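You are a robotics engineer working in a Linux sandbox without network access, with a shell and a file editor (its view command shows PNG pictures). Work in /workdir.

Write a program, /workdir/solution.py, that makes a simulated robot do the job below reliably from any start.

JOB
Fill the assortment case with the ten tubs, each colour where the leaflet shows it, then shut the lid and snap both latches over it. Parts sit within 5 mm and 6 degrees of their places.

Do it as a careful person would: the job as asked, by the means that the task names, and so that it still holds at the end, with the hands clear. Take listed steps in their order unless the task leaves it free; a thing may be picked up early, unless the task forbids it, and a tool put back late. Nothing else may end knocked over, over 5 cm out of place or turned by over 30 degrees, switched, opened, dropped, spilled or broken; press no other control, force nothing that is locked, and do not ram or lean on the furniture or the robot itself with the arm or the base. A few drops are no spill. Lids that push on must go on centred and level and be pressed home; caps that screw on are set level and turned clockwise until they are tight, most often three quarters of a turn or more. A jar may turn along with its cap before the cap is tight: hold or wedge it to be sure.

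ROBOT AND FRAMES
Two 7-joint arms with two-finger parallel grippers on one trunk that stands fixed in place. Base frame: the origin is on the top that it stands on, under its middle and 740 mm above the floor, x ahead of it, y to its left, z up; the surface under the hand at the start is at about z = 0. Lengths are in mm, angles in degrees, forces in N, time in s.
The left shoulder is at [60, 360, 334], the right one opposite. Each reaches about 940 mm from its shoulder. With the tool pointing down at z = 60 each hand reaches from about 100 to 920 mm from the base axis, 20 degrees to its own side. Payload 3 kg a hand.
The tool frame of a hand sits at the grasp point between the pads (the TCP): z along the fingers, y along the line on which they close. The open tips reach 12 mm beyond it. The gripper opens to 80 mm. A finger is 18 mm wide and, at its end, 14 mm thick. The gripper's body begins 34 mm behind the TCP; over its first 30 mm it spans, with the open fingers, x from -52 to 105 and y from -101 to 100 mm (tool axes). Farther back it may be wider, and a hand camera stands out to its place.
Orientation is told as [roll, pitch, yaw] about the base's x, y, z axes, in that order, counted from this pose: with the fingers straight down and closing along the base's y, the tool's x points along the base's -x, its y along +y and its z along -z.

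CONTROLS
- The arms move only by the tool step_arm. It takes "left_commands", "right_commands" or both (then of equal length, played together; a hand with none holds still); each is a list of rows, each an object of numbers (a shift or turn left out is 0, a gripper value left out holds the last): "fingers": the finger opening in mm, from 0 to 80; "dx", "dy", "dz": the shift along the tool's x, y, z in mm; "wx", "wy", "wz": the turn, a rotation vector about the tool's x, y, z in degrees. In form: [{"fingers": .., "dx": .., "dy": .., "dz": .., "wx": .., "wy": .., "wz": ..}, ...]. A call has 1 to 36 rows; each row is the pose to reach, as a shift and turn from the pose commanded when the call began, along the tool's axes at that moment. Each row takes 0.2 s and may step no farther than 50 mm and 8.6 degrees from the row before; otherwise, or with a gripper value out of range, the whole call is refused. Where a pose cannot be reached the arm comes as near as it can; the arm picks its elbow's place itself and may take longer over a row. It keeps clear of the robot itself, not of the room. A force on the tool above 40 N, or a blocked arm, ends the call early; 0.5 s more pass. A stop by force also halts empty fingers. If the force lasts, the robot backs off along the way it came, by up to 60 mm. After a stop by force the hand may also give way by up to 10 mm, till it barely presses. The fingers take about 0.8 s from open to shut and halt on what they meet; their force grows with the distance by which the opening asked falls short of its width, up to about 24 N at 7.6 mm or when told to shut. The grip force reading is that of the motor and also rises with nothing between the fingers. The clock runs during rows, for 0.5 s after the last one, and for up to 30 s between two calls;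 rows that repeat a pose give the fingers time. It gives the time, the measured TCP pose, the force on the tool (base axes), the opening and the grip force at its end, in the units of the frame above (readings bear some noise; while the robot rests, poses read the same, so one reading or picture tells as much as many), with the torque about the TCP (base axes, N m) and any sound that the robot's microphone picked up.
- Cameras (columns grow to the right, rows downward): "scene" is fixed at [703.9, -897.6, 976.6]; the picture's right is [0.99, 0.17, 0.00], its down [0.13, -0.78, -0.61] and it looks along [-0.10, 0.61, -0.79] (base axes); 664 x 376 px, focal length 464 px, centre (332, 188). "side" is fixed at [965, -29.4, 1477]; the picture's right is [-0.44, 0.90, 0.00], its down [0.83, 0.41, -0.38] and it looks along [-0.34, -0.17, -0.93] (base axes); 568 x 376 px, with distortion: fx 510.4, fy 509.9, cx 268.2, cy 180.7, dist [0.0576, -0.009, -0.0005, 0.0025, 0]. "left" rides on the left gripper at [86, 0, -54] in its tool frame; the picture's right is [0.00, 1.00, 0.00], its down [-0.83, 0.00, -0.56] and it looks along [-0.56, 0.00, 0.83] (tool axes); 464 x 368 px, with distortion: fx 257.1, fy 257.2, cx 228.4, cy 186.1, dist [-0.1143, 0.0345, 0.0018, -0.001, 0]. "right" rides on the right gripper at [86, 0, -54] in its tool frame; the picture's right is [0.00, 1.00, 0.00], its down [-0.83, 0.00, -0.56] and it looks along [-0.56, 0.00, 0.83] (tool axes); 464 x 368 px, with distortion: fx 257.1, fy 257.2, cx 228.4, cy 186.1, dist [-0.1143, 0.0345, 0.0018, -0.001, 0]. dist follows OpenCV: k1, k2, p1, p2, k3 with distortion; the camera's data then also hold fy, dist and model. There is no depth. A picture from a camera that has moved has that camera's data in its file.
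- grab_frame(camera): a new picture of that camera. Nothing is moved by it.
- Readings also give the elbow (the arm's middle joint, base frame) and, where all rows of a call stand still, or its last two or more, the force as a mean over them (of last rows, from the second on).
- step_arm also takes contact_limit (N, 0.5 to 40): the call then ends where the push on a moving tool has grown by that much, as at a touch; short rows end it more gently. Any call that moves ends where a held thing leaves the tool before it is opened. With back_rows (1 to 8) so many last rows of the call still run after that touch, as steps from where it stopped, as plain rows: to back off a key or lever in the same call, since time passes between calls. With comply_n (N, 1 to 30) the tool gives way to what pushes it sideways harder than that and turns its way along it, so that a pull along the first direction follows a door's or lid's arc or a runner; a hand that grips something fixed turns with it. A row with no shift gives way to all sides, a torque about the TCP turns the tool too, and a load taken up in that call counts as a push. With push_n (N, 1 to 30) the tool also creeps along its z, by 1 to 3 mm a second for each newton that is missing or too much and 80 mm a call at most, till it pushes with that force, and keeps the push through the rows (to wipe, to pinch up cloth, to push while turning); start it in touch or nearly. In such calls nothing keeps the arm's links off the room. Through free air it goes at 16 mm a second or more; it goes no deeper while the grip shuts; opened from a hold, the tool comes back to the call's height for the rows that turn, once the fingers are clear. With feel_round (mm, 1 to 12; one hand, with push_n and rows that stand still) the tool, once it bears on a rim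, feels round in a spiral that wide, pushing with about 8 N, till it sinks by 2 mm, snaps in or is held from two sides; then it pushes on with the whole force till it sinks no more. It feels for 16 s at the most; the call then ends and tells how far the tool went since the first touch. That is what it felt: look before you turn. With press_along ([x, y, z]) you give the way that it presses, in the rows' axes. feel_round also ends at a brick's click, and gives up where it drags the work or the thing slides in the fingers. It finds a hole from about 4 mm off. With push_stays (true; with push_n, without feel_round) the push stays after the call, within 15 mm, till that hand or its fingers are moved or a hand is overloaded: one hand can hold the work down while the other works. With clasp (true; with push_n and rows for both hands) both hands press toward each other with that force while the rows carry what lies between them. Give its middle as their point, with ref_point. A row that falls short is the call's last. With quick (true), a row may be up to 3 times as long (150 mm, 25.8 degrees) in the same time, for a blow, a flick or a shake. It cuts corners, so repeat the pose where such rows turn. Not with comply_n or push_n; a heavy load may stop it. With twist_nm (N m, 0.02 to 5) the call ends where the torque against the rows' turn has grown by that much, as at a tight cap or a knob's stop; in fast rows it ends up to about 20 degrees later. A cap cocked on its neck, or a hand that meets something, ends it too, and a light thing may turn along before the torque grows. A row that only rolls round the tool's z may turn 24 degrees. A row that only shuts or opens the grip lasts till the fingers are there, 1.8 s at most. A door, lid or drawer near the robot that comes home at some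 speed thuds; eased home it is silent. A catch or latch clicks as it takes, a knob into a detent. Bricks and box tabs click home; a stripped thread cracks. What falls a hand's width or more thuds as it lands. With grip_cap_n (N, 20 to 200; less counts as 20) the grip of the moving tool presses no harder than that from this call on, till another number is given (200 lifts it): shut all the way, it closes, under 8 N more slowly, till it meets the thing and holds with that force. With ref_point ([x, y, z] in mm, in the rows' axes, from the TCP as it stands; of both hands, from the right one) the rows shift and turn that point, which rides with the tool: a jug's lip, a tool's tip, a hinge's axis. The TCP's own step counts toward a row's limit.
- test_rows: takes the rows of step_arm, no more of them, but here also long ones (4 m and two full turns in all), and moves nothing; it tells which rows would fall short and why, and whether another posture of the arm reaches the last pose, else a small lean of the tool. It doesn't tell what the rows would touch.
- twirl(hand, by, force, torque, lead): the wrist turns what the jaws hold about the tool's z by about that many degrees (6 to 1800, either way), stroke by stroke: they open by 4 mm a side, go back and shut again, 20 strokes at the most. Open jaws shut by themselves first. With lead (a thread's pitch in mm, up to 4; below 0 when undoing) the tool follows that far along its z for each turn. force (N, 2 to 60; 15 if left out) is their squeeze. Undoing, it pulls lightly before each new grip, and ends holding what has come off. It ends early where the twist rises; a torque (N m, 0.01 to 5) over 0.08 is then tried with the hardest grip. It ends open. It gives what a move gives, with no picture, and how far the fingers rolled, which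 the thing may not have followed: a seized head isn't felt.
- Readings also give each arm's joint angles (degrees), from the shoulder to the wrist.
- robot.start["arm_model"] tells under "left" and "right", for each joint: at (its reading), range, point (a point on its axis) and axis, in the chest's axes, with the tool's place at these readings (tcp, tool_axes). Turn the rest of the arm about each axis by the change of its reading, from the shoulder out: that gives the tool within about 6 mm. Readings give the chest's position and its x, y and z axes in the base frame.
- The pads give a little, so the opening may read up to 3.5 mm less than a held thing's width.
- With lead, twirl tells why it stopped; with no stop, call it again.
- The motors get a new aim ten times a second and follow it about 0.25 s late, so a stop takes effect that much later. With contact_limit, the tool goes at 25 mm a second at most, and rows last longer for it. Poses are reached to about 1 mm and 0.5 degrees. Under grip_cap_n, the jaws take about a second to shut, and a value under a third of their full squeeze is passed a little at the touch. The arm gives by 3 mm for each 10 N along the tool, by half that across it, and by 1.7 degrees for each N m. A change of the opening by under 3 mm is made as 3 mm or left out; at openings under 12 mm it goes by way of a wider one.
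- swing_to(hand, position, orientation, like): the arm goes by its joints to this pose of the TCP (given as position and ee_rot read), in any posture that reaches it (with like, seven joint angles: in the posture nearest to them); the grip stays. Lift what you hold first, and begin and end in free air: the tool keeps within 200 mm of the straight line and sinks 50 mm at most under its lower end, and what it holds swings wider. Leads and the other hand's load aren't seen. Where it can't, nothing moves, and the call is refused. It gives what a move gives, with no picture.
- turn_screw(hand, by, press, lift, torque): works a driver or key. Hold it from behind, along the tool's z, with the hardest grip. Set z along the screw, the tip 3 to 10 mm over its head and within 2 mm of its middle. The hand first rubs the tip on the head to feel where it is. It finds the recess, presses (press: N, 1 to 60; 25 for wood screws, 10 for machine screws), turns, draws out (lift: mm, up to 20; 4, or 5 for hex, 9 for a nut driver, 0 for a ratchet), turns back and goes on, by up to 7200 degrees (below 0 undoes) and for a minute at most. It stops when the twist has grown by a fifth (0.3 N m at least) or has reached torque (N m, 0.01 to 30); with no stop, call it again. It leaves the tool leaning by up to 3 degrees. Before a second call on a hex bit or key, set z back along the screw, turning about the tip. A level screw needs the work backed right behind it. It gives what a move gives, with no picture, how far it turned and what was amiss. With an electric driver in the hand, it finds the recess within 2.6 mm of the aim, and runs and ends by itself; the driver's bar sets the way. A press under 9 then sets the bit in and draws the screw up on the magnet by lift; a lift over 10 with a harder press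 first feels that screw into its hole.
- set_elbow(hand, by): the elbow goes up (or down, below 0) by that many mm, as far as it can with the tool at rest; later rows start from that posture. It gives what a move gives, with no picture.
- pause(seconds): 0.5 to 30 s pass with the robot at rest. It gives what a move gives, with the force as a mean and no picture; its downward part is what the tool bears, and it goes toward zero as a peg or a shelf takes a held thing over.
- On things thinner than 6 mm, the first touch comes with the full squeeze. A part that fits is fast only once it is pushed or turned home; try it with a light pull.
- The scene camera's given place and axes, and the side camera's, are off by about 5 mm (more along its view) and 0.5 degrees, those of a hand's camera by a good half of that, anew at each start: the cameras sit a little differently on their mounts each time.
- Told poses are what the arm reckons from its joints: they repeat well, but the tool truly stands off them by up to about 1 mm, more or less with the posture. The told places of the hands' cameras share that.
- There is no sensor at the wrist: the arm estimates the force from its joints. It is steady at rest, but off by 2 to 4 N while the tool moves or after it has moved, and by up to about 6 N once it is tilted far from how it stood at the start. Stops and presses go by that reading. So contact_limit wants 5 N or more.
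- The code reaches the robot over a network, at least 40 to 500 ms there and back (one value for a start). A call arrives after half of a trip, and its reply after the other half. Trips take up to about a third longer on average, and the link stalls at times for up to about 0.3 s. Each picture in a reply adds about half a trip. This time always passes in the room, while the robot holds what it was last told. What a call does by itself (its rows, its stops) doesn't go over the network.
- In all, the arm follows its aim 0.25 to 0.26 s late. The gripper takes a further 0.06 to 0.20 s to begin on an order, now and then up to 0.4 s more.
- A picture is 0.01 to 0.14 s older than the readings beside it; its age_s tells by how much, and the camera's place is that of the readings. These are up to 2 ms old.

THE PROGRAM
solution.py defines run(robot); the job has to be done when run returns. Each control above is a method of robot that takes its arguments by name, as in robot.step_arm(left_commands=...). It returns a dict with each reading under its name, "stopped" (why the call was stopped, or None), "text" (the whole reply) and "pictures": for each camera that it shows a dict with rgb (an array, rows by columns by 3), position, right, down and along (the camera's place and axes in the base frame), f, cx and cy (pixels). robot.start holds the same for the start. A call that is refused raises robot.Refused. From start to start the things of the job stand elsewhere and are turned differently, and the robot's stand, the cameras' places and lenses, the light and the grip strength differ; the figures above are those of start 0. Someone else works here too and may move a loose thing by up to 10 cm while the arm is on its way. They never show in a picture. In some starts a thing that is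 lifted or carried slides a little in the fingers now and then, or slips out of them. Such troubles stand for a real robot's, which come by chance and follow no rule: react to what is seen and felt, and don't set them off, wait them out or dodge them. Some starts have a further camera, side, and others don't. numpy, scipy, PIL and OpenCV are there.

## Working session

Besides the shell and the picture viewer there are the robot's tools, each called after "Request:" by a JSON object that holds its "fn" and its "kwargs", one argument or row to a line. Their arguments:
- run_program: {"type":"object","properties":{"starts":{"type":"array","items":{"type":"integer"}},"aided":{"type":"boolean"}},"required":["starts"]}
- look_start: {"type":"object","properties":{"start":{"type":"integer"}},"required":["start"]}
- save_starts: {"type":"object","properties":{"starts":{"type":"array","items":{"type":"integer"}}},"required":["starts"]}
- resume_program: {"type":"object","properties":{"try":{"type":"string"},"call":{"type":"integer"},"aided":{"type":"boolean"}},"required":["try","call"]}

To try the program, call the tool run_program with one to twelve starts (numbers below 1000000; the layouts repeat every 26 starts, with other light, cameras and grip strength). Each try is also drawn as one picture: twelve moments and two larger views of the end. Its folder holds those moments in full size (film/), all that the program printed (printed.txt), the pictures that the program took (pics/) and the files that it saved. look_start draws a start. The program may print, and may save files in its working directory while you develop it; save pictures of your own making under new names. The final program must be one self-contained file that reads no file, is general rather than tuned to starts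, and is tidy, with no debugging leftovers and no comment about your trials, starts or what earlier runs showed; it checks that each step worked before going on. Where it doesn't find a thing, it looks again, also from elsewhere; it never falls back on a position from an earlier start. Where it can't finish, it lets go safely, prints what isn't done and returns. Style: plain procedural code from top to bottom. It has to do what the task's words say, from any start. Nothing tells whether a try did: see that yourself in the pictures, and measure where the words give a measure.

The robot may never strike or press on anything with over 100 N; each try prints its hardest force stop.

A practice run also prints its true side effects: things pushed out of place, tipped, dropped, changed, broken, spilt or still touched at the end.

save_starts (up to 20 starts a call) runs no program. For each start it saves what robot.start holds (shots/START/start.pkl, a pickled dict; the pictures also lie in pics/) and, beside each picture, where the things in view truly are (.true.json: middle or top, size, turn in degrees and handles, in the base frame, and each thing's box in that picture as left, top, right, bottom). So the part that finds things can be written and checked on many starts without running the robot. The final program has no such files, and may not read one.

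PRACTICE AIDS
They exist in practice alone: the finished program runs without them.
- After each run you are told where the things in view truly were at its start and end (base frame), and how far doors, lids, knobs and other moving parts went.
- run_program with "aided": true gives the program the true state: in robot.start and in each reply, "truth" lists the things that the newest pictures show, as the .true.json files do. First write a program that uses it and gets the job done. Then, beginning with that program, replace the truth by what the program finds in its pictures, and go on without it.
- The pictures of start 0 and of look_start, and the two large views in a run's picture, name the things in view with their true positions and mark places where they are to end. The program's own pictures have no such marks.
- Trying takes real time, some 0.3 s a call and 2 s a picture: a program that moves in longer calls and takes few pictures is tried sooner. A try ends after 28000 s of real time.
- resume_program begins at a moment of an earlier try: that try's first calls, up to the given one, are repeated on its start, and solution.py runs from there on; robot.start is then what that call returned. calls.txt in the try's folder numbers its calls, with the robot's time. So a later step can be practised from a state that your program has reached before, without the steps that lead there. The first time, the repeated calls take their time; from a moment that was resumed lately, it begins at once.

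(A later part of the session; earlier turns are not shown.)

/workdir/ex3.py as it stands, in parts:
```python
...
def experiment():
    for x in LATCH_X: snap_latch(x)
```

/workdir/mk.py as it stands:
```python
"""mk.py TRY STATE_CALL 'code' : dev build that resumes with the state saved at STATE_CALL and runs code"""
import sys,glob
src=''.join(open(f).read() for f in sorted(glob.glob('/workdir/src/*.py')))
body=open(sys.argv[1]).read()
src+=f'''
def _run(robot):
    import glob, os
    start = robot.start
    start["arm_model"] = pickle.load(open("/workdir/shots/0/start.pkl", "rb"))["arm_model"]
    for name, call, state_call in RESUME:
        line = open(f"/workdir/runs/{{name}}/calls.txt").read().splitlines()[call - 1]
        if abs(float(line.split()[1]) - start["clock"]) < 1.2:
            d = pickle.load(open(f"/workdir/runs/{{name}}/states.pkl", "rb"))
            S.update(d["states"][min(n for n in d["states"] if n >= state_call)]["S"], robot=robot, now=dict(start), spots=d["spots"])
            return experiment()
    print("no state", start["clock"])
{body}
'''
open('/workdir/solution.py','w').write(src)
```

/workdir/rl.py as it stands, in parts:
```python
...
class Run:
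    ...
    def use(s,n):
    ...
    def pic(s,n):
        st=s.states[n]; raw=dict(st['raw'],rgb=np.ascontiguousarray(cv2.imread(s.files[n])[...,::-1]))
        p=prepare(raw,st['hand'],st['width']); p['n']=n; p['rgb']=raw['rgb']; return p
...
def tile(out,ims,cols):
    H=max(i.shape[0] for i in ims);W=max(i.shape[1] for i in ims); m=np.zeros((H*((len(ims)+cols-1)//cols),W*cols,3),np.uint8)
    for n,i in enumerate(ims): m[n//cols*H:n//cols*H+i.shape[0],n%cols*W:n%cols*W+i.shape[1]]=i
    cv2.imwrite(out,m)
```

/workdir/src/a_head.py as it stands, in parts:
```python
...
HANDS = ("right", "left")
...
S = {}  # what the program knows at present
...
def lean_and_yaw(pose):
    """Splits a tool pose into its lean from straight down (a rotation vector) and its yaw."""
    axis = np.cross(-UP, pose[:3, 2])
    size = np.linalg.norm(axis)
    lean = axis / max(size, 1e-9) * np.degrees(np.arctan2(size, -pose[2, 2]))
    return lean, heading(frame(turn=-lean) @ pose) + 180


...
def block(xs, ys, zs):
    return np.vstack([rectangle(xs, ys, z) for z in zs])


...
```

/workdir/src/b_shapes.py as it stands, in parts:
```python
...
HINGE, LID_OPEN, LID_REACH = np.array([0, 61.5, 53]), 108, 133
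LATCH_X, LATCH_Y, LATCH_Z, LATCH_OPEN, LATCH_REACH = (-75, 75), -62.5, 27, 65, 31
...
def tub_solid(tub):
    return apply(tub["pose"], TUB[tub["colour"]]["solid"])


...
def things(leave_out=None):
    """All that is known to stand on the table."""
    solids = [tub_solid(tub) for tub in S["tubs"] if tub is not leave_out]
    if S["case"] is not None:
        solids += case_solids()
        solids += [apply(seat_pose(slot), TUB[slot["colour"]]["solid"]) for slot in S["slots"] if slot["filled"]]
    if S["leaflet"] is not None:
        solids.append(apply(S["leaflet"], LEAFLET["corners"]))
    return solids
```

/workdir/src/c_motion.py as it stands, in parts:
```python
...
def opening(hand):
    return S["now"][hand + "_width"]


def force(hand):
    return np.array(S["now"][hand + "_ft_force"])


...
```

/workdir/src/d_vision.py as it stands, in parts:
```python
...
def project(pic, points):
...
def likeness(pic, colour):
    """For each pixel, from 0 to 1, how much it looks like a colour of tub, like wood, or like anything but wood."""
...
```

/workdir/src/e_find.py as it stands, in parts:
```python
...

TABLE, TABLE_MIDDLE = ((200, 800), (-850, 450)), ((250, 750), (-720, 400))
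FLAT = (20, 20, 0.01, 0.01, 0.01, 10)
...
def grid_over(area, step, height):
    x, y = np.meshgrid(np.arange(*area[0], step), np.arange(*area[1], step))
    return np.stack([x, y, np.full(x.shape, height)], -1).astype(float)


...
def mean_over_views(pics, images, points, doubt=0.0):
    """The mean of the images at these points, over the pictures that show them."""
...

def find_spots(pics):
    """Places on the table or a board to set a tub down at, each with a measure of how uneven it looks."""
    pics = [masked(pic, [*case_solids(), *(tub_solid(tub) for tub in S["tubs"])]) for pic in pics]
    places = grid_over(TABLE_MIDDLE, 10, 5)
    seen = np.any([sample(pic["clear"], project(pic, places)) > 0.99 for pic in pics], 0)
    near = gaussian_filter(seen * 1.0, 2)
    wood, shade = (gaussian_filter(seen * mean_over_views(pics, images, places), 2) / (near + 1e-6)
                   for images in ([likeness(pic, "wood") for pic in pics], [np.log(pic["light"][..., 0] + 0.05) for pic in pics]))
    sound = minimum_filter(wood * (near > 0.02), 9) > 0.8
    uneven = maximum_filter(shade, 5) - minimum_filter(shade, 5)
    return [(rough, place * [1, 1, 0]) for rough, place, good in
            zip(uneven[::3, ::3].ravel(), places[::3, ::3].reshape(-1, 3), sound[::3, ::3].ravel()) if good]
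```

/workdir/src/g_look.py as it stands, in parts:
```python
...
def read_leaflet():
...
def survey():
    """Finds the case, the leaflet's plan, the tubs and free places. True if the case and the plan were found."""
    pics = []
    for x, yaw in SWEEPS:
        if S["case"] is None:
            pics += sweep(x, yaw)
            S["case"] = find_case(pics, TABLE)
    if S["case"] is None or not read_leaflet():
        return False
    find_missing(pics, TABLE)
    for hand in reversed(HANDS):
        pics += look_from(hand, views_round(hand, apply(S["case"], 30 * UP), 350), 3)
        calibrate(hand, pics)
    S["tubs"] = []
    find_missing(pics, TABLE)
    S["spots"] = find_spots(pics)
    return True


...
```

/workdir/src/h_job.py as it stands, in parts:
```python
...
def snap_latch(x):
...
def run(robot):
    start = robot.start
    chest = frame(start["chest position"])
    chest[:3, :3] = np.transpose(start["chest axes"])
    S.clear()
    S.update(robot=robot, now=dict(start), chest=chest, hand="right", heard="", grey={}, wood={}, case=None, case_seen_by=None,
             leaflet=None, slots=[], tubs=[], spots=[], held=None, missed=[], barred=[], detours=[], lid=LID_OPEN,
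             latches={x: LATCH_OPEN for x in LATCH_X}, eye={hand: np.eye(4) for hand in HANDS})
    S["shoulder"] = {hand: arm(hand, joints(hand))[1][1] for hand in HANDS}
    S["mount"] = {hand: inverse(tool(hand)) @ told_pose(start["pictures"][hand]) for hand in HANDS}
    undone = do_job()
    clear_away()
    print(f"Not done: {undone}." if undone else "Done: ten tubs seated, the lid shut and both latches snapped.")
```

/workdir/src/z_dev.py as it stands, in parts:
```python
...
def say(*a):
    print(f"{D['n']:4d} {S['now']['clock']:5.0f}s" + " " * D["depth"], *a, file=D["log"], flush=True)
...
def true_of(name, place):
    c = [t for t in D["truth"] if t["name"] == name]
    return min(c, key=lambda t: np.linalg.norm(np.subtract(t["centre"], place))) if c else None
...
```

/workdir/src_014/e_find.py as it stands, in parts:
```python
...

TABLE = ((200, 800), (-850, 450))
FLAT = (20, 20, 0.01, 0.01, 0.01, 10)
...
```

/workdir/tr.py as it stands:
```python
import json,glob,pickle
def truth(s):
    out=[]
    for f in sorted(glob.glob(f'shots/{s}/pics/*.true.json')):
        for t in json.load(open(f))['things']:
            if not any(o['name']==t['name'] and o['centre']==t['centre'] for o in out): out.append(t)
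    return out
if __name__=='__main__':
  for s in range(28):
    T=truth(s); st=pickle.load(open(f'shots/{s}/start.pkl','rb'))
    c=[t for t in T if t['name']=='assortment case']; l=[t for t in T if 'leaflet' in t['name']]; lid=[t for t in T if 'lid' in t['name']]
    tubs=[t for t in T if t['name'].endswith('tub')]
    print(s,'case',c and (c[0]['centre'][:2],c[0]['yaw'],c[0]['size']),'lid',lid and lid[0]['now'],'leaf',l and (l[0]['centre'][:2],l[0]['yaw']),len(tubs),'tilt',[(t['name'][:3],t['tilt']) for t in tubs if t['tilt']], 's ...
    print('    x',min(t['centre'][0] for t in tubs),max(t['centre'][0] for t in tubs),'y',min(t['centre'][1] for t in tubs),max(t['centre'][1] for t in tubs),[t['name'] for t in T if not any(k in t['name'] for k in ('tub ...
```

```bash
cd /workdir; grep -E "STOP|thud|FAILED|REFUSED|pinch_latch = False|press_home|GONE|SHORT" runs/035_*/log.txt | grep -v "STOP.*touch" | cut -c5-190 | head -70; for s in 76 79 82; do echo == $s; grep -E " pinch " runs/035_start$s/log.txt | cut -c1-100; done
```

```text
/035_start74/log.txt: 193   330s    REFUSED swing_to it found no way there; nothing moved
/035_start74/log.txt: 200   345s    STOP stopped in row 19 (right hand): force changed by as much as
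/035_start74/log.txt: 208   362s    STOP stopped in row 13 (right hand): force passed its limit at 4
/035_start74/log.txt: 208   366s   travel = FAILED right [ 490.1 -790.2  234.2] at [ 487.1 -783.1  234.3] [ -37.2   13.2   -6.9  118.1   -4.6   44.  -125.1]
/035_start74/log.txt: 317   558s    STOP stopped in row 20 (left hand): force changed by as much as 
/035_start74/log.txt: 414   735s    STOP stopped in row 8 (right hand): force changed by as much as 
/035_start75/log.txt: 223   321s     STOP stopped in row 8 (right hand): force changed by as much as 
/035_start75/log.txt: 226   330s   press_home = True
/035_start75/log.txt: 334   508s    STOP stopped in row 8 (right hand): force changed by as much as 
/035_start76/log.txt: 122   227s     STOP stopped in row 8 (right hand): force changed by as much as 
/035_start76/log.txt: 125   237s   press_home = True
/035_start76/log.txt: 276   496s     STOP stopped in row 9 (left hand): force changed by as much as w
/035_start76/log.txt: 279   506s   press_home = True
/035_start76/log.txt: 357   652s    STOP stopped in row 8 (right hand): force changed by as much as 
/035_start77/log.txt: 106   155s     STOP stopped in row 8 (right hand): force changed by as much as 
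/035_start77/log.txt: 109   164s   press_home = True
/035_start77/log.txt: 233   338s     STOP stopped in row 8 (right hand): force changed by as much as 
/035_start77/log.txt: 236   348s   press_home = True
/035_start77/log.txt: 331   484s    STOP stopped in row 8 (right hand): force changed by as much as 
/035_start78/log.txt: 113   206s    STOP stopped in row 9 (right hand): force changed by as much as 
/035_start78/log.txt: 350   657s    STOP stopped in row 8 (right hand): force changed by as much as 
/035_start79/log.txt:  83   119s     STOP stopped in row 9 (right hand): force changed by as much as 
/035_start79/log.txt:  86   129s   press_home = True
/035_start79/log.txt: 116   174s     STOP stopped in row 8 (right hand): force changed by as much as 
/035_start79/log.txt: 119   183s   press_home = True
/035_start79/log.txt: 149   223s     STOP stopped in row 8 (right hand): force changed by as much as 
/035_start79/log.txt: 152   232s   press_home = True
/035_start79/log.txt: 206   305s     STOP stopped in row 8 (right hand): force changed by as much as 
/035_start79/log.txt: 209   314s   press_home = True
/035_start79/log.txt: 238   349s     STOP stopped in row 8 (right hand): force changed by as much as 
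/035_start79/log.txt: 241   359s   press_home = True
/035_start79/log.txt: 373   548s    STOP stopped in row 8 (right hand): force changed by as much as 
/035_start80/log.txt: 105   160s     STOP stopped in row 7 (right hand): force changed by as much as 
/035_start80/log.txt: 108   169s   press_home = True
/035_start80/log.txt: 163   248s     STOP stopped in row 7 (right hand): force changed by as much as 
/035_start80/log.txt: 166   257s   press_home = True
/035_start80/log.txt: 304   458s     STOP stopped in row 7 (right hand): force changed by as much as 
/035_start80/log.txt: 307   467s   press_home = True
/035_start80/log.txt: 388   592s    STOP stopped in row 8 (right hand): force changed by as much as 
/035_start81/log.txt: 108   167s     STOP stopped in row 8 (right hand): force changed by as much as 
/035_start81/log.txt: 110   170s    STOP stopped in row 9 (right hand): force passed its limit at 40
/035_start81/log.txt: 111   174s   press_home = True
/035_start81/log.txt: 147   220s     STOP stopped in row 7 (right hand): force changed by as much as 
/035_start81/log.txt: 150   229s   press_home = True
/035_start81/log.txt: 381   554s  travel = FAILED left [ 582.7 -127.5  227.5] at [ 547.7 -175.8  251.1] [ 15.9  39.9  36.7  83.3  -3.2  59.5 100.8]
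/035_start81/log.txt: 383   554s  travel = FAILED left [ 582.7 -127.5  227.5] at [ 547.7 -175.8  251.1] [ 15.9  39.9  36.7  83.3  -3.2  59.5 100.8]
/035_start81/log.txt: 397   590s    STOP stopped in row 8 (right hand): force changed by as much as 
/035_start82/log.txt: 105   171s    STOP stopped in row 19 (right hand): force changed by as much as
/035_start82/log.txt: 173   297s   STOP stopped in row 5 (left hand): the held thing left the tool; the commanded p
/035_start82/log.txt: 388   633s    STOP stopped in row 8 (right hand): force changed by as much as 
/035_start83/log.txt:  76   122s    STOP stopped in row 19 (right hand): force changed by as much as
/035_start83/log.txt: 163   267s   STOP stopped in row 9 (right hand): the held thing left the tool; the commanded 
/035_start83/log.txt: 183   300s  STOP stopped in row 6 (right hand): the held thing left the tool; the commanded 
/035_start83/log.txt: 183   300s  heard thud right w0.0 g20.5 F[-0.9, 1.6, 0.2]
/035_start83/log.txt: 274   457s   travel = FAILED right [ 434.9 -381.1  127.6] at [ 435.3 -381.   359.6] [-135.3   76.3  120.7  162.3  -49.2   47.  -196.3]
/035_start83/log.txt: 355   595s   STOP stopped in row 5 (right hand): the held thing left the tool; the commanded 
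/035_start83/log.txt: 437   736s    STOP stopped in row 8 (right hand): force changed by as much as 
/035_start84/log.txt: 142   194s     STOP stopped in row 8 (right hand): force changed by as much as 
/035_start84/log.txt: 145   203s   press_home = True
/035_start84/log.txt: 362   527s    STOP stopped in row 8 (right hand): force changed by as much as 
/035_start86/log.txt: 150   240s   STOP stopped in row 5 (right hand): the held thing left the tool; the commanded 
/035_start86/log.txt: 460   707s    STOP stopped in row 19 (right hand): force changed by as much as
/035_start86/log.txt: 483   750s    STOP stopped in row 19 (right hand): force changed by as much as
/035_start86/log.txt: 538   844s    STOP stopped in row 8 (right hand): force changed by as much as 
== 76
 366   671s   pinch 73.5 0.2 [-3.5 -1.3 -1.8] [-75.  -32.5  67.1]
 368   676s   pinch 73.8 1.6 [-2.3  0.7  9.7] [-74.4 -32.4  64.8]
 369   677s   pinch 72.0 3.2 [-1.3 -1.4  9.8] [-74.6 -31.7  64.7]
 370   679s   pinch 69.0 5.6 [-2.5 -4.1 10.7] [-74.6 -31.6  64.9]
 371   681s   pinch 66.6 9.2 [-1.5 -5.2 14. ] [-74.7 -31.2  64.9]
 372   682s   pinch 64.8 16.7 [ -2.  -13.   14.1] [-74.7 -31.5  65. ]
 373   684s   pinch 79.8 0.1 [-0.2  3.2 -1.1] [-75.1 -25.3 118.9]
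 380   700s   pinch 73.8 0.0 [-1.6  1.  -1.3] [ 73.9 -32.8  66.7]
 382   704s   pinch 74.1 0.6 [-5.2  1.6 10.8] [ 75.1 -32.6  64.6]
 383   706s   pinch 72.0 6.1 [-4.7 -0.8 11.1] [ 75.5 -31.4  64.6]
 384   708s   pinch 69.9 10.9 [-3.  -4.2 12.5] [ 75.6 -31.7  64.8]
 385   709s   pinch 67.5 11.9 [-3.2 -8.3 11.5] [ 75.6 -31.   64.9]
 386   711s   pinch 63.0 9.5 [ -1.2 -12.7  15.9] [ 76.  -31.2  65. ]
 387   713s   pinch 79.8 0.0 [-2.   3.2 -0.6] [ 75.9 -25.2 117.8]
== 79
 382   564s   pinch 73.9 0.1 [-0.4 -0.3 -2.6] [-75.  -32.3  66. ]
 384   568s   pinch 74.2 0.7 [-3.5  2.  11.6] [-74.8 -32.6  64.9]
 385   569s   pinch 71.9 5.1 [-2.9 -1.1  7.3] [-74.7 -31.8  65. ]
 386   570s   pinch 70.6 11.7 [-2.1 -5.   9.4] [-74.7 -31.6  65. ]
 387   572s   pinch 63.4 0.0 [-0.7 -7.6 10.9] [-75.  -32.2  65.5]
 388   574s   pinch 79.9 0.1 [-0.6  0.7 -2.7] [-75.2 -27.6 119.8]
 395   587s   pinch 74.2 0.7 [-0.9 -0.8 -1.8] [ 75.6 -31.8  67. ]
 397   591s   pinch 74.2 0.8 [-0.4  0.5  9.6] [ 75.5 -31.9  65.2]
 398   592s   pinch 72.9 9.2 [-0.8 -1.1  9.5] [ 75.5 -31.6  65.2]
 399   594s   pinch 70.3 9.2 [-1.1 -3.5 11.2] [ 75.5 -31.7  65.3]
 400   596s   pinch 63.0 0.1 [ 1.5 -7.9 12.6] [ 75.7 -31.3  65.5]
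 401   597s   pinch 79.9 0.1 [ 0.1  0.5 -1.6] [ 75.5 -27.  119.4]
== 82
 398   651s   pinch 73.7 0.0 [-0.1 -1.3  0.1] [-74.4 -31.8  67.4]
 400   656s   pinch 74.1 1.3 [ 0.3  1.7 10.7] [-74.4 -32.7  65.1]
 401   657s   pinch 71.5 5.2 [ 1.1  1.7 13.6] [-74.5 -31.8  65.1]
 402   659s   pinch 70.2 10.6 [ 1.1 -2.3 12.6] [-74.6 -31.6  65.1]
 403   660s   pinch 66.9 13.3 [-0.1 -4.7 14.1] [-74.5 -31.   65.4]
 404   662s   pinch 59.8 0.1 [ 0.4 -8.9 16.7] [-75.2 -31.9  65.9]
 405   664s   pinch 79.9 0.1 [-0.1  0.  -0.8] [-75.2 -26.3 118. ]
 412   678s   pinch 73.7 0.0 [-1.  -0.7  0.3] [ 75.5 -31.9  67. ]
 414   682s   pinch 74.4 1.8 [ 0.8  2.5 11.6] [ 75.5 -32.5  65.1]
 415   684s   pinch 71.9 6.2 [-0.9  1.9 13.9] [ 75.5 -31.4  65.2]
 416   686s   pinch 70.0 9.9 [ 0.8 -2.8 11.9] [ 75.6 -31.8  65.2]
 417   688s   pinch 67.1 11.3 [ 0.7 -7.8 12.1] [ 75.7 -31.9  65.3]
 418   689s   pinch 59.2 8.1 [ 1.  -7.8 17. ] [ 75.9 -31.4  65.5]
 419   691s   pinch 80.1 0.1 [-1.5 -1.2  1.4] [ 74.8 -25.5 117.3]
```

```bash
cd /workdir && sed -n '/^ 18[0-9] /,/^ 23[0-9] /p' runs/035_start74/log.txt | cut -c1-210; echo; grep locate_case runs/035_start76/log.txt | cut -c1-100
```

```text
 182   310s  search_near = missing [] green [ 653.7 -457.1   18.7] tilt87 err[ 0.7  0.9 -0.3] tilt87
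 182   310s move_tub green [ 653.7 -457.1   18.7] tilt87 err[ 0.7  0.9 -0.3] tilt87 right cost21 w55 at[-15.   0.   0.] -> spot
 185   315s   find_again = q0.86 moved[1.  0.4] green [ 653.2 -457.9   18.9] tilt87 err[ 0.2  0.1 -0.1] tilt87
 187   320s   feel = left 0.9 F[ 1.8 -1.2 -0.2]
 189   325s  take = True w53.1
 190   325s  check_hold = True w53.1 est[ 4.2  0.5 14.4] true[ 4.6 -0.1 15.4]
 190   325s  set_down 
 193   330s    REFUSED swing_to it found no way there; nothing moved
 196   334s    swing right [-46.2  -8.6  -0.4 134.2  70.4  40.7  77.2] -> [-46.1  -8.3  -0.5 133.8  70.4  40.9  76.9]
 199   345s   check_hold = True w52.9 est[ 4.5 -0.  16.3] true[ 5.6 -0.2 15.6]
 200   345s    STOP stopped in row 19 (right hand): force changed by as much as
 200   350s   feel = left 11.2 F[ 0.5 -0.9  2. ] low-1
 202   354s  search_near [ 490.1 -719.6  110.9]
 208   362s    STOP stopped in row 13 (right hand): force passed its limit at 4
 208   366s   travel = FAILED right [ 490.1 -790.2  234.2] at [ 487.1 -783.1  234.3] [ -37.2   13.2   -6.9  118.1   -4.6   44.  -125.1]
 214   379s  search_near = missing [] green [ 501.3 -718.4   22.5] tilt0 err[0.3 0.6 0.5] tilt0
 214   379s move_tub green [608.4  15.9  33.9] tilt0 err[ 0.4  0.9 -0.1] tilt0 right cost7 w40 at[ 0.  0. 17.] -> [ 20.5 -28. ]
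 218   389s   find_again = q0.81 moved[0.9 1.9] green [607.6  15.8  33.6] tilt1 err[-0.4  0.8 -0.4] tilt0
 220   395s   feel = left 0.2 F[ 1.6 -0.9  1.6]
 222   400s  take = True w39.1
 223   400s  check_hold = True w39.1 est[ 0.3  0.3 15.9] true[ 0.5 -0.5 16. ]
 228   406s   check_hold = True w39.1 est[ 0.4 -0.4 15.9] true[ 0.3 -0.4 16. ]
 230   410s   feel = left 0.9 F[ 0.4  0.2 -1.5] low29

  70   128s  locate_case = True q0.88 case [ 428.1 -271.8] 90.5 err[-0.7 -0.7] -0.5
  94   176s   locate_case = True q0.84 case [ 427.9 -271.9] 90.5 err[-0.9 -0.6] 0.5
 119   220s   locate_case = True q0.79 case [ 428.9 -271.5] 90.6 err[-0.5 -1.6] 0.6
 129   240s   locate_case = True q0.82 case [ 428.3 -271.9] 90.4 err[-0.9 -1. ] 0.4
 152   282s   locate_case = True q0.80 case [ 428.9 -271.6] 90.4 err[-0.6 -1.6] 0.4
 173   318s   locate_case = True q0.76 case [ 428.8 -271.8] 90.5 err[-0.8 -1.5] 0.5
 198   360s   locate_case = True q0.74 case [ 428.7 -271.7] 90.5 err[-0.7 -1.4] 0.5
 219   398s   locate_case = True q0.80 case [ 428.8 -271.6] 90.5 err[-0.6 -1.5] 0.5
 242   437s   locate_case = True q0.80 case [ 428.4 -272.9] 90.4 err[-1.9 -1.1] 0.4
 247   453s  locate_case = True q0.88 case [ 427.5 -272.9] 90.4 err[-1.9 -0.2] 0.4
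 272   491s   locate_case = True q0.89 case [ 427.5 -272.3] 90.4 err[-1.3 -0.2] 0.4
 283   510s   locate_case = True q0.92 case [ 427.4 -272.2] 90.4 err[-1.2  0.9] 0.4
 289   526s  locate_case = True q0.87 case [ 428.5 -271.9] 90.4 err[-0.9 -0.2] 0.4
 315   571s   locate_case = True q0.86 case [ 428.1 -272.4] 90.4 err[-1.4  0.2] 0.4
 338   608s   locate_case = True q0.84 case [ 427.9 -272.7] 90.3 err[-1.7  0.4] 0.3
 340   608s  locate_case = True q0.83 case [ 427.9 -272.7] 90.3 err[-1.7  0.4] 0.3
 349   626s  locate_case = True q0.87 case [ 428.6 -272. ] 90.3 err[-1.  -0.3] 0.3
 362   662s  locate_case = True q0.82 case [ 427.6 -272.3] 90.6 err[-1.3 -0.3] 0.6
 376   691s  locate_case = True q0.76 case [ 422.8 -273.3] 88.2 err[-1.4 -0.5] 0.2
```

```bash
cd /workdir && sed -n '/^ 15[0-9] /,/^ 28[0-9] /p' runs/035_start83/log.txt | cut -c1-200 | grep -v -E "locate_case|seat_error|feel ="; ls runs/035_start74/film runs/035_start74/pics | head -30
```

```text
 151   249s  put_in = True
 155   252s  check_seat = True
 155   252s move_tub yellow [ 587.5 -438.    33.6] tilt0 err[-0.5 -1.  -0.4] tilt0 right cost9 w55 at[ 0.  0. 17.] -> [-61.5 -28. ]
 159   259s   find_again = q1.00 moved[1.  0.7] yellow [ 587.2 -437.1   33.4] tilt1 err[-0.8 -0.1 -0.6] tilt0
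 163   267s   STOP stopped in row 9 (right hand): the held thing left the tool; the commanded 
 163   269s  take = False w0.0
 163   269s  search_near [ 587.5 -438.    33.6]
 172   281s  search_near = missing [] yellow [ 582.4 -433.3   33.9] tilt1 err[ 0.4 -0.3 -0.1] tilt0
 172   281s move_tub yellow [501.5 201.   32.3] tilt1 err[ 0.5  1.  -1.7] tilt0 right cost6 w40 at[ 0.  0. 17.] -> [-20.5 -28. ]
 176   290s   find_again = q1.00 moved[0.6 0.5] yellow [501.3 200.7  32.7] tilt1 err[ 0.3  0.7 -1.3] tilt0
 180   300s  take = True w39.9
 181   300s  check_hold = True w39.9 est[-2.5  0.5 15.3] true[-2.8 -0.  14.9]
 183   300s  STOP stopped in row 6 (right hand): the held thing left the tool; the commanded 
 183   300s  heard thud right w0.0 g20.5 F[-0.9, 1.6, 0.2]
 183   303s  put_in = False
 183   303s  search_near [511.3  74.5 127.5]
 194   322s  search_near = missing [] yellow [521.  114.1  33.6] tilt1 err[ 1.   1.1 -0.4] tilt0
 194   322s move_tub yellow [ 582.4 -433.3   33.9] tilt1 err[ 0.4 -0.3 -0.1] tilt0 right cost11 w55 at[ 0.  0. 17.] -> [-61.5 -28. ]
 200   337s   find_again = q1.00 moved[0.5 0.8] yellow [ 582.3 -433.    33.6] tilt1 err[ 0.3 -0.  -0.4] tilt0
 204   347s  take = True w54.0
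 205   347s  check_hold = True w54.0 est[ 0.9  1.  16.8] true[ 1.7  0.3 16.6]
 214   360s   check_hold = True w54.0 est[ 0.8  1.  17. ] true[ 1.1  0.2 16.7]
 218   368s  put_in = True
 222   372s  check_seat = True
 222   372s move_tub yellow [521.  114.1  33.6] tilt1 err[ 1.   1.1 -0.4] tilt0 right cost8 w40 at[ 0.  0. 17.] -> [-20.5 -28. ]
 225   380s   find_again = q0.99 moved[0.8 0.8] yellow [520.6 113.3  33.6] tilt0 err[ 0.6  0.3 -0.4] tilt0
 229   390s  take = True w39.0
 230   390s  check_hold = True w39.0 est[ 1.4  0.6 16.6] true[ 1.2  0.7 17.4]
 235   396s   check_hold = True w39.0 est[ 1.6  0.6 16.4] true[ 1.   0.3 16.7]
 239   404s  put_in = True
 243   407s  check_seat = True
 243   407s move_tub green [568.6  28.8  33.2] tilt1 err[ 0.6  0.8 -0.8] tilt0 right cost8 w40 at[ 0.  0. 17.] -> [ 20.5 -28. ]
 246   415s   find_again = q0.97 moved[0.9 1.5] green [568.   28.1  33.4] tilt1 err[-0.   0.1 -0.6] tilt0
 250   425s  take = True w39.3
 251   425s  check_hold = True w39.3 est[ 0.5  0.3 15.8] true[ 0.  -0.1 15.9]
 256   432s   check_hold = True w39.3 est[ 0.4  0.5 16. ] true[ 0.5  0.3 16.9]
 260   440s  put_in = True
 264   442s  check_seat = True
 264   442s move_tub red [ 485.1 -342.2   33.1] tilt3 err[ 1.1 -0.2 -0.9] tilt0 right cost16 w40 at[ 0.  0. 17.] -> [102.5  28. ]
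 267   450s    swing right [-135.9   75.6  121.1  162.5  -48.2   46.6 -197.2] -> [-135.3   76.3  120.7  162.3  -49.2   47.  -196.3]
 268   457s    VETO right hand would fall short: row 2, 3, 4, 5, 6, 7, 8, 9, 10, 11 (row 2: the arm would meet the robot's body; short by 7.0 mm and 0
 269   457s    VETO right hand would fall short: row 4, 5, 6, 7, 8, 9, 10, 11, 12, 13, 14, 15, 16, 17, 18, 19, 20, 21, 22, 23, 24, 25, 26, 27, 28, 29,
 270   457s    VETO right hand would fall short: row 4, 5, 6, 7, 8, 9, 10, 11, 12, 13, 14, 15, 16, 17, 18, 19, 23 (row 4: the arm would meet the robot
 271   457s    VETO right hand would fall short: row 4, 5, 6, 7, 8, 9, 10, 11, 12, 13, 14, 15, 16, 17, 18, 19, 20, 21, 22, 23, 24, 25, 26, 27, 28, 29,
 272   457s    VETO right hand would fall short: row 2, 3, 4, 5, 6, 7, 8, 9, 10, 11, 12, 13, 14, 15, 16, 17, 18 (row 2: the arm would meet the robot's
 273   457s    VETO right hand would fall short: row 3, 4, 5, 6, 7, 8, 9, 10, 11, 12, 13, 14, 15, 16, 17, 18 (row 3: the arm would meet the robot's bo
 274   457s    VETO right hand would fall short: row 4, 5, 6, 7, 8, 9, 10, 11, 13 (row 4: the arm would meet the robot's body; short by 50.0 mm and 0.
 274   457s   travel = FAILED right [ 434.9 -381.1  127.6] at [ 435.3 -381.   359.6] [-135.3   76.3  120.7  162.3  -49.2   47.  -196.3]
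 275   457s    VETO right hand would fall short: row 4, 5, 6, 7, 8, 9, 10, 11, 12 (row 4: the arm would meet the robot's body; short by 7.0 mm and 0.0
 276   457s    VETO right hand would fall short: row 4, 5, 6, 7, 8, 9, 10, 11 (row 4: the arm would meet the robot's body; short by 22.0 mm and 0.0 de
 277   457s    VETO right hand would fall short: row 4, 5, 6, 7, 8, 9, 10, 11 (row 4: the arm would meet the robot's body; short by 10.0 mm and 0.0 de
 278   457s    VETO right hand would fall short: row 4, 5, 6, 7, 8, 9, 10, 11 (row 4: the arm would meet the robot's body; short by 9.0 mm and 0.0 deg
 279   457s    VETO right hand would fall short: row 4, 6, 7, 8, 9, 10, 11, 12 (row 4: the arm would meet the robot's body; short by 6.0 mm and 0.0 de
 280   457s    VETO right hand would fall short: row 5, 6, 7, 8, 9, 10, 11, 12 (row 5: the arm would meet the robot's body; short by 21.0 mm and 0.0 d
runs/035_start74/film:
00_0s.png
01_27s.png
02_71s.png
03_102s.png
04_151s.png
05_194s.png
06_271s.png
07_342s.png
08_473s.png
09_583s.png
10_758s.png
11_802s.png

runs/035_start74/pics:
000_left.json
000_left.png
000_right.json
000_right.png
000_scene.json
000_scene.png
000_side.json
000_side.png
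008_right.json
008_right.png
012_right.json
012_right.png
015_right.json
015_right.png
019_right.json
```

View /workdir/runs/035_start74/film/07_342s.png

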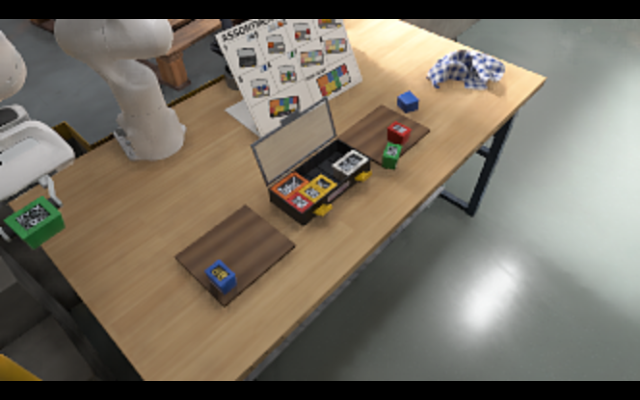

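```bash
cd /workdir && ls runs/035_start74/pics | grep png | tr '\n' ' '; cat rl.py | head -50
```

```text
000_left.png 000_right.png 000_scene.png 000_side.png 008_right.png 012_right.png 015_right.png 019_right.png 025_left.png 029_left.png 032_left.png 037_left.png 041_left.png 044_left.png 048_left.png 056_right.png 059_right.png 063_right.png 067_right.png 072_right.png 078_right.png 087_right.png 093_right.png 098_right.png 103_right.png 109_right.png 116_right.png 122_right.png 126_right.png 129_right.png 135_right.png 143_right.png 148_right.png 152_right.png 155_right.png 161_right.png 170_right.png 175_right.png 179_right.png 182_right.png 188_right.png 195_right.png 201_right.png 204_right.png 208_right.png 211_right.png 214_right.png 217_right.png 223_right.png 233_right.png 241_right.png 246_right.png 249_right.png 254_right.png 259_right.png 265_right.png 270_right.png 273_right.png 276_right.png 282_right.png 291_right.png 297_right.png 300_right.png 306_left.png 310_left.png 313_left.png 320_right.png 326_right.png 335_right.png 341_right.png 344_right.png 350_left.png 356_left.png 359_left.png 365_left.png 368_left.png 371_left.png 376_left.png 380_left.png 385_left.png 393_left.png 397_left.png 401_left.png 406_left.png 409_left.png 415_right.png 419_right.png 424_right.png 433_right.png 439_right.png 442_right.png 444_right.png 447_right.png 450_right.png 453_right.png 467_right.png 482_right.png import sys,time,glob,pickle,types,os,copy
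for f in sorted(glob.glob('/workdir/src/[a-y]_*.py')): exec(compile(open(f).read(),f,'exec'))
np.set_printoptions(suppress=True,linewidth=200,precision=1)
class Run:
    def __init__(s,name):
        s.dir='/workdir/runs/'+name; d=pickle.load(open(s.dir+'/states.pkl','rb')); s.states=d['states']; s.end=d['end']; s.spots=d['spots']
        fs=sorted((f for f in glob.glob(s.dir+'/pics/*.png') if not os.path.basename(f).startswith('000')),key=lambda f:int(os.path.basename(f).split('_')[0]))
        s.files=dict(zip(s.states,fs))
        if len(fs)!=len(s.states): print('pics',len(fs),'states',len(s.states))
    def use(s,n):
        S.clear(); S.update(copy.deepcopy(s.states[n]['S'])); S['spots']=s.spots
        if 'grey' not in S:
            if not hasattr(s,'grey'):
                S['grey']={}; keep=dict(S['wood'])
                for h in HANDS:
                    ks=[k for k in s.states if s.states[k]['hand']==h]
                    if ks: s.pic(ks[0])
                s.grey=S['grey']; s.wood=dict(S['wood'])
            S['grey']=dict(s.grey); S['wood']=dict(s.wood)
    def pic(s,n):
        st=s.states[n]; raw=dict(st['raw'],rgb=np.ascontiguousarray(cv2.imread(s.files[n])[...,::-1]))
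        p=prepare(raw,st['hand'],st['width']); p['n']=n; p['rgb']=raw['rgb']; return p
    def truth(s,n): return s.states[n]['truth']
def case_truth(T):
    c=[t for t in T if t['name']=='assortment case'][0]; return frame([*c['centre'][:2],0],(0,0,c['yaw']))@frame((0,2.7,0))
def draw(pic,items,k=2,dim=True):
    im=(pic['rgb'][...,::-1]*((0.6+0.4*pic['clear'][...,None]) if dim else 1)).astype(np.uint8); im=cv2.resize(im,None,fx=k,fy=k,interpolation=cv2.INTER_CUBIC)
    for it in items:
        sh,T=it[:2]; col=it[2] if len(it)>2 else (255,0,255)
        vis=facing(sh,T[None],pic,'')[0]; C=apply(T,sh['corners'])
        for a,b,l,r in sh['edges']:
            if vis[l] or vis[r]:
                uv=project(pic,C[a]+np.linspace(0,1,8)[:,None]*(C[b]-C[a])); cv2.polylines(im,[np.round((uv*k+(k-1)/2)*16).astype(np.int32)],False,col,1,cv2.LINE_AA,4)
    return im
def crop(im,pic,place,r,k):
    c=(project(pic,np.array(place))*k).astype(int); im=cv2.copyMakeBorder(im,r,r,r,r,cv2.BORDER_CONSTANT); c=np.clip(c,0,np.array(im.shape[1::-1])-2*r)
    return im[c[1]:c[1]+2*r,c[0]:c[0]+2*r]
def tile(out,ims,cols):
    H=max(i.shape[0] for i in ims);W=max(i.shape[1] for i in ims); m=np.zeros((H*((len(ims)+cols-1)//cols),W*cols,3),np.uint8)
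    for n,i in enumerate(ims): m[n//cols*H:n//cols*H+i.shape[0],n%cols*W:n%cols*W+i.shape[1]]=i
    cv2.imwrite(out,m)
```

```bash
cd /workdir && python3 - <<'E'
from rl import *
r=Run('035_start74')
ks=[k for k in r.states if 195<k<216]+list(r.states)[:1]
ims=[]
for k in ks:
    r.use(k); p=r.pic(k); print(k,p['tool'][:3,3],lean_and_yaw(p['tool']))
    ims.append(p['rgb'][...,::-1])
ims.append(cv2.resize(cv2.imread(r.dir+'/pics/000_scene.png'),(464,263)))
tile('v/t1.png',ims,3)
E
```

```text
199 [ 490.3 -718.5   97.1] (array([  4.5, -51.9,   0. ]), np.float64(184.778792745552))
206 [ 418.8 -718.5  233.9] (array([ 0. ,  4.6, -0. ]), np.float64(359.6582477407752))
211 [ 560.4 -719.   234.1] (array([ 0.5, -4.8,  0. ]), np.float64(179.87296902907485))
214 [ 455.3 -658.3  233.9] (array([ 4.3,  2.5, -0. ]), np.float64(300.0711014749202))
7 [ 529.8 -620.3  350.1] (array([-0.2, 19.9,  0. ]), np.float64(0.10954174563988772))
```

View /workdir/v/t1.png

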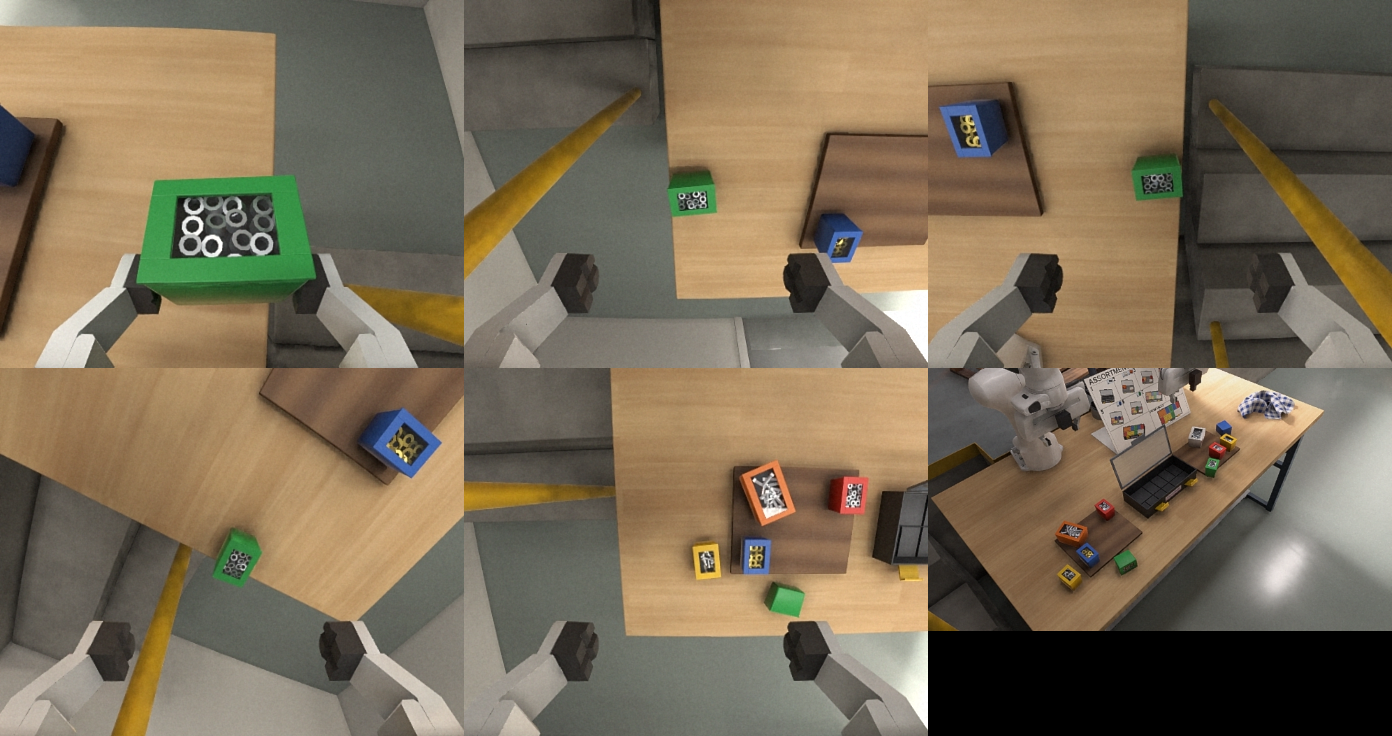

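```bash
cd /workdir; python3 - <<'E'
from rl import *
from scipy.optimize import least_squares
r=Run('035_start74')
P={}
for k in (206,211,214,7):
    r.use(k); P[k]=r.pic(k)
def yellow_axis(p):
    hsv=cv2.cvtColor(p['rgb'],cv2.COLOR_RGB2HSV); m=((hsv[...,1]>190)&(hsv[...,0]>15)&(hsv[...,0]<30)).astype(np.uint8)
    n,l,st,_=cv2.connectedComponentsWithStats(m); i=1+st[1:,4].argmax(); return np.argwhere(l==i)[:,::-1]
pts={k:yellow_axis(P[k])[::20] for k in P}
def res(v):
    out=[]
    for k in P:
        line=project(P[k],np.c_[np.full(400,v[0]),np.full(400,v[1]),np.linspace(-700,230,400)])
        out+=list(np.linalg.norm(pts[k][:,None]-line[None],axis=2).min(1))
    return out
s=least_squares(res,[500,-880],diff_step=0.01); print(s.x,np.mean(s.fun))
# table end per start
import glob
for d in sorted(glob.glob('runs/035_*')+glob.glob('runs/030_*')):
    r=Run(os.path.basename(d)); ks=list(r.states)[:14]; r.use(list(r.states)[16]); pics=[r.pic(k) for k in ks]
    places=grid_over(((300,650),(-1100,700)),10,0)
    wood=mean_over_views(pics,[likeness(p,'wood') for p in pics],places)
    prof=np.median(wood,1); ys=places[:,0,1]
    cloth=[t for st in r.states.values() for t in (st['truth'] or []) if 'cloth' in t['name']]
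    low=min(t['centre'][1] for st in list(r.states.values())[:5] for t in st['truth'] if 'tub' in t['name'] and 'board' not in t['name'])
    print(d[5:],ys[prof>0.5][[0,-1]],cloth[0]['centre'][1] if cloth else None,'lowest tub',low, ''.join(str(min(9,int(v*10))) for v in prof[:45]))
E
```

```text
[ 469.6 -896.7] 6.733406071242686
030_start61 [-800.  580.] 482.0 lowest tub -651.0 000000000000000000000000000000599999999999999
030_start62 [-750.  490.] 532.0 lowest tub -529.0 000000000000000000000000000000000007999999999
030_start63 [-750.  490.] 532.0 lowest tub -563.0 000000000000000000000000000000000007999999999
030_start64 [-750.  490.] 532.0 lowest tub -609.0 000000000000000000000000000000000009999999999
030_start65 [-750.  490.] 532.0 lowest tub -596.0 000000000000000000000000000000000005999999999
030_start66 [-790.  580.] 482.0 lowest tub -643.0 000000000000000000000000000000199999999999999
030_start67 [-750.  490.] 532.0 lowest tub -540.0 000000000000000000000000000000000008999999999
030_start68 [-800.  590.] 482.0 lowest tub -645.0 000000000000000000000000000000899999999999999
030_start69 [-740.  490.] 532.0 lowest tub -618.0 000000000000000000000000000000000002999999999
030_start70 [-750.  490.] 532.0 lowest tub -577.0 000000000000000000000000000000000009999999999
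030_start71 [-800.  590.] 482.0 lowest tub -621.0 000000000000000000000000000000999999999999999
030_start72 [-750.  480.] 532.0 lowest tub -593.0 000000000000000000000000000000000009999999999
035_start74 [-750.  470.] 532.0 lowest tub -598.0 000000000000000000000000000000000006999999999
035_start75 [-740.  490.] 532.0 lowest tub -592.0 000000000000000000000000000000000001999999999
035_start76 [-840.  600.] 432.0 lowest tub -711.0 000000000000000000000000009999999999999997788
035_start77 [-740.  490.] 532.0 lowest tub -609.0 000000000000000000000000000000000004999999999
035_start78 [-750.  490.] 532.0 lowest tub -551.0 000000000000000000000000000000000008999999999
035_start79 [-800.  590.] 482.0 lowest tub -606.0 000000000000000000000000000000699999999999999
035_start80 [-790.  590.] 482.0 lowest tub -635.0 000000000000000000000000000000299999999999999
035_start81 [-800.  580.] 482.0 lowest tub -661.0 000000000000000000000000000000899999999999999
035_start82 [-740.  470.] 532.0 lowest tub -613.0 000000000000000000000000000000000002999999999
035_start83 [-750.  490.] 532.0 lowest tub -607.0 000000000000000000000000000000000008999999999
035_start84 [-750.  490.] 532.0 lowest tub -586.0 000000000000000000000000000000000009999999999
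035_start86 [-790.  590.] 482.0 lowest tub -649.0 000000000000000000000000000000399999999999999
```

```bash
cd /workdir && python3 - <<'E'
def sub(p,a,b):
    s=open(p).read(); assert s.count(a)==1,(p,a,s.count(a)); open(p,'w').write(s.replace(a,b))
sub('src/e_find.py','TABLE, TABLE_MIDDLE = ((200, 800), (-850, 450)), ((250, 750), (-720, 400))','TABLE = ((200, 800), (-850, 450))')
sub('src/e_find.py','''def find_spots(pics):''','''def find_table_end(pics):
    """The y at which the table ends on the right."""
    places = grid_over(((300, 650), (-1100, -400)), 10, 0)
    wood = np.median(mean_over_views(pics, [likeness(pic, "wood") for pic in pics], places), 1)
    return places[np.argmax(wood > 0.5), 0, 1]


def find_spots(pics):''')
sub('src/e_find.py','places = grid_over(TABLE_MIDDLE, 10, 5)','places = grid_over(((250, 750), (S["table_end"] + 100, 400)), 10, 5)')
sub('src/g_look.py','''    if S["case"] is None or not read_leaflet():
        return False
''','''    if S["case"] is None or not read_leaflet():
        return False
    S["table_end"] = find_table_end(pics)
''')
sub('src/b_shapes.py','''    """All that is known to stand on the table."""
    solids = [tub_solid(tub) for tub in S["tubs"] if tub is not leave_out]
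''','''    """All that is known to stand on the table, and the room well beyond its right end, which the arms keep out of."""
    solids = [tub_solid(tub) for tub in S["tubs"] if tub is not leave_out]
    if S["table_end"] is not None:
        solids.append(block((-500, 1500), (-1800, S["table_end"] - 115), (0, 900)))
''')
sub('src/h_job.py','''             leaflet=None, slots=[], tubs=[], spots=[], held=None, missed=[], barred=[], detours=[], lid=LID_OPEN,
             latches={x: LATCH_OPEN for x in LATCH_X}, eye={hand: np.eye(4) for hand in HANDS})''','''             table_end=None, leaflet=None, slots=[], tubs=[], spots=[], held=None, missed=[], barred=[], detours=[],
             lid=LID_OPEN, latches={x: LATCH_OPEN for x in LATCH_X}, eye={hand: np.eye(4) for hand in HANDS})''')
sub('mk.py','''            return experiment()''','''            S.setdefault("table_end", None)
            return experiment()''')
sub('rl.py',"S['spots']=s.spots\n","S['spots']=s.spots; S.setdefault('table_end',None)\n")
E
cat tp.py | head -60; grep -n "shut_lid" runs/035_start76/log.txt runs/035_start82/log.txt runs/035_start79/log.txt
```

```text
"""offline test of the real job logic with mocked robot and vision"""
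import sys,time,glob,pickle,types,copy
for f in sorted(glob.glob('src/[a-y]_*.py')): exec(compile(open(f).read(),f,'exec'))
np.set_printoptions(suppress=True,linewidth=200,precision=1)
from tr import truth
class Mock:
    class Refused(Exception): pass
    def __init__(s,start): s.start=start; s.calls=0; s.swings=0; s.loaded=0; s.high=0
    def put(s,h,T,q):
        e=Rotation.from_matrix((T@frame(turn=(0,180,0)))[:3,:3]).as_euler('xyz',degrees=True)
        return {h+'_position':T[:3,3].tolist(),h+'_ee_rot':e.tolist(),h+'_joint angles':list(q),'stopped':None}
    def step_arm(s,**k):
        h='left' if 'left_commands' in k else 'right'; T=tool(h); rows=k[h+'_commands']; s.calls+=1; assert len(rows)<=36
        P=[T@frame([r.get(a,0) for a in('dx','dy','dz')],[r.get(a,0) for a in('wx','wy','wz')]) for r in rows]
        q=joints(h); at=T
        for a,b in zip([T]+P,P):
            d,w=apart(a,b); assert d<=50 and w<=8.6,(d,w)
            n=solve(h,q,b,0)
            if n is None: print('   SHORT',h,q,b[:3,3],sys._getframe(3).f_code.co_name,sys._getframe(4).f_code.co_name); break
            q,at=n,b
        r=s.put(h,at,q)
        if S['held']: s.high=max(s.high,at[2,3])
        if 'fingers' in rows[-1]: r[h+'_width']=max(rows[-1]['fingers'],W['width'] if sys._getframe(3).f_code.co_name=='take' else 0)
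        return r
    def test_rows(s,**k): return dict(text='ok')
    def swing_to(s,hand,position,orientation,like): s.swings+=1; s.loaded+=bool(S['held']); T=arm(hand,like)[0]; assert np.linalg.norm(T[:3,3]-position)<3; return s.put(hand,T,like)
W=dict(width=0,loose=[])
def setup(s):
    st=pickle.load(open(f'shots/{s}/start.pkl','rb')); S.clear()
    chest=frame(st['chest position']); chest[:3,:3]=np.transpose(st['chest axes'])
    S.update(robot=Mock(st),now=dict(st),chest=chest,held=None,lid=108,latches={x:65 for x in LATCH_X},hand='right',heard='',missed=[],barred=[],detours=[],case_seen_by=None,tubs=[],slots=[],case=None,leaflet=None)
    S['shoulder']={h:arm(h,joints(h))[1][1] for h in HANDS}
    for h in HANDS[::-1]: move(h,raised(tool(h),380)); assert park(h)
    try: S.update(pickle.load(open(f'v/w{s}.pkl','rb')))
    except FileNotFoundError:
        c=[t for t in truth(s) if t['name']=='assortment case'][0]; S['case']=frame([*c['centre'][:2],0],(0,0,c['yaw']))@frame((0,2.7,0))
        S['leaflet']=frame((S['case'][0,3]-170,S['case'][1,3]+230,0),(0,0,90))
    for t in S['tubs']: t['sure']=True
    for t in S['slots']: t['checks']=0
    S['spots']=[(r,p) for r,p in S.get('spots',[]) if p[1]>-720]
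def snap(hand): return dict(tool=tool(hand))
def unhidden(pic,*a): return pic
def find_again(pic,tub): return tub['pose']
def check_hold(hand,pic): return True
def case_has_moved(pic): return False
def seat_error(slot,pics): return 0,None
def locate_case(hand):
    yaw=lean_and_yaw(tool(hand))[1]; yaws=sorted(heading(S["case"])+np.array([90,-90]),key=lambda o:abs(wrap(o-yaw)))
    S['case_seen_by']=hand; return look_from(hand,[view_pose(apply(S["case"],(0,-20,330)),0,o,20) for o in yaws]+views_round(hand,apply(S["case"],30*UP),350),1)
_let_go=let_go
def let_go(hand):
    if sys._getframe(1).f_code.co_name=='set_down':
        P=tool(hand)@inverse(S['held']['grip']); c=S['held']['colour']; ax=abs(P[2,:3]).argmax(); v=P[:3,ax]*np.sign(P[2,ax]); k=np.cross(v,UP); P[:3,:3]=frame(turn=k/(np.linalg.norm(k)+1e-9)*np.degrees(np.arccos(min(v[2],1))))[:3,:3]@P[:3,:3]; P[2,3]-=apply(P,TUB[c]['solid'])[:,2].min()
        W['loose'].append(dict(colour=c,pose=P,sure=True)); W['what']=f"spot{P[:2,3].round()}t{turns_left(c,P)}"
    else: W['what']=f"in{held_solid(tool(hand))[:,2].min():.0f}"
    _let_go(hand)
def search_near(place): S['tubs']+=W['loose']; W['loose']=[]
def search(): pass
_move_tub=move_tub
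def move_tub(p):
runs/035_start76/log.txt:144: 359   658s shut_lid = True
runs/035_start82/log.txt:157: 390   639s shut_lid = True
runs/035_start79/log.txt:158: 375   553s shut_lid = True
```

```bash
cd /workdir && sed -i "s/tubs=\[\],slots=\[\],case=None,leaflet=None)/tubs=[],slots=[],case=None,leaflet=None,table_end=None)/; s/    S\['spots'\]=\[(r,p) for r,p in S.get('spots',\[\]) if p\[1\]>-720\]/    S['table_end']={532:-745,482:-795,432:-845}.get(round(([t for t in truth(s) if 'cloth' in t['name']] or [dict(centre=[0,432])])[0]['centre'][1]),-845); S['spots']=[(r,p) for r,p in S.get('spots',[]) if p[1]>S['table_end']+100]/" tp.py && cat > ex3.py <<'E'
RESUME=[("035_start76",359,362),("035_start82",390,393),("035_start79",375,378)]
def experiment():
    global play
    _play=play
    def play(*a,**k):
        r=_play(*a,**k)
        if sys._getframe(1).f_code.co_name=="pinch_latch":
            S["robot"].grab_frame(camera="scene"); t=true_of("assortment case",(0,0,0))
            say("CASE",opening(a[0]),S["now"][a[0]+"_finger_force"],force(a[0])@S["case"][:3,:3],t and (t["centre"],t["yaw"]))
        return r
    for x in LATCH_X: snap_latch(x)
E
python3 mk.py ex3.py; (timeout 3000 python3 tp.py 'range(26)' > v/tp.out 2>&1 &)
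```

```text
(no output)
```

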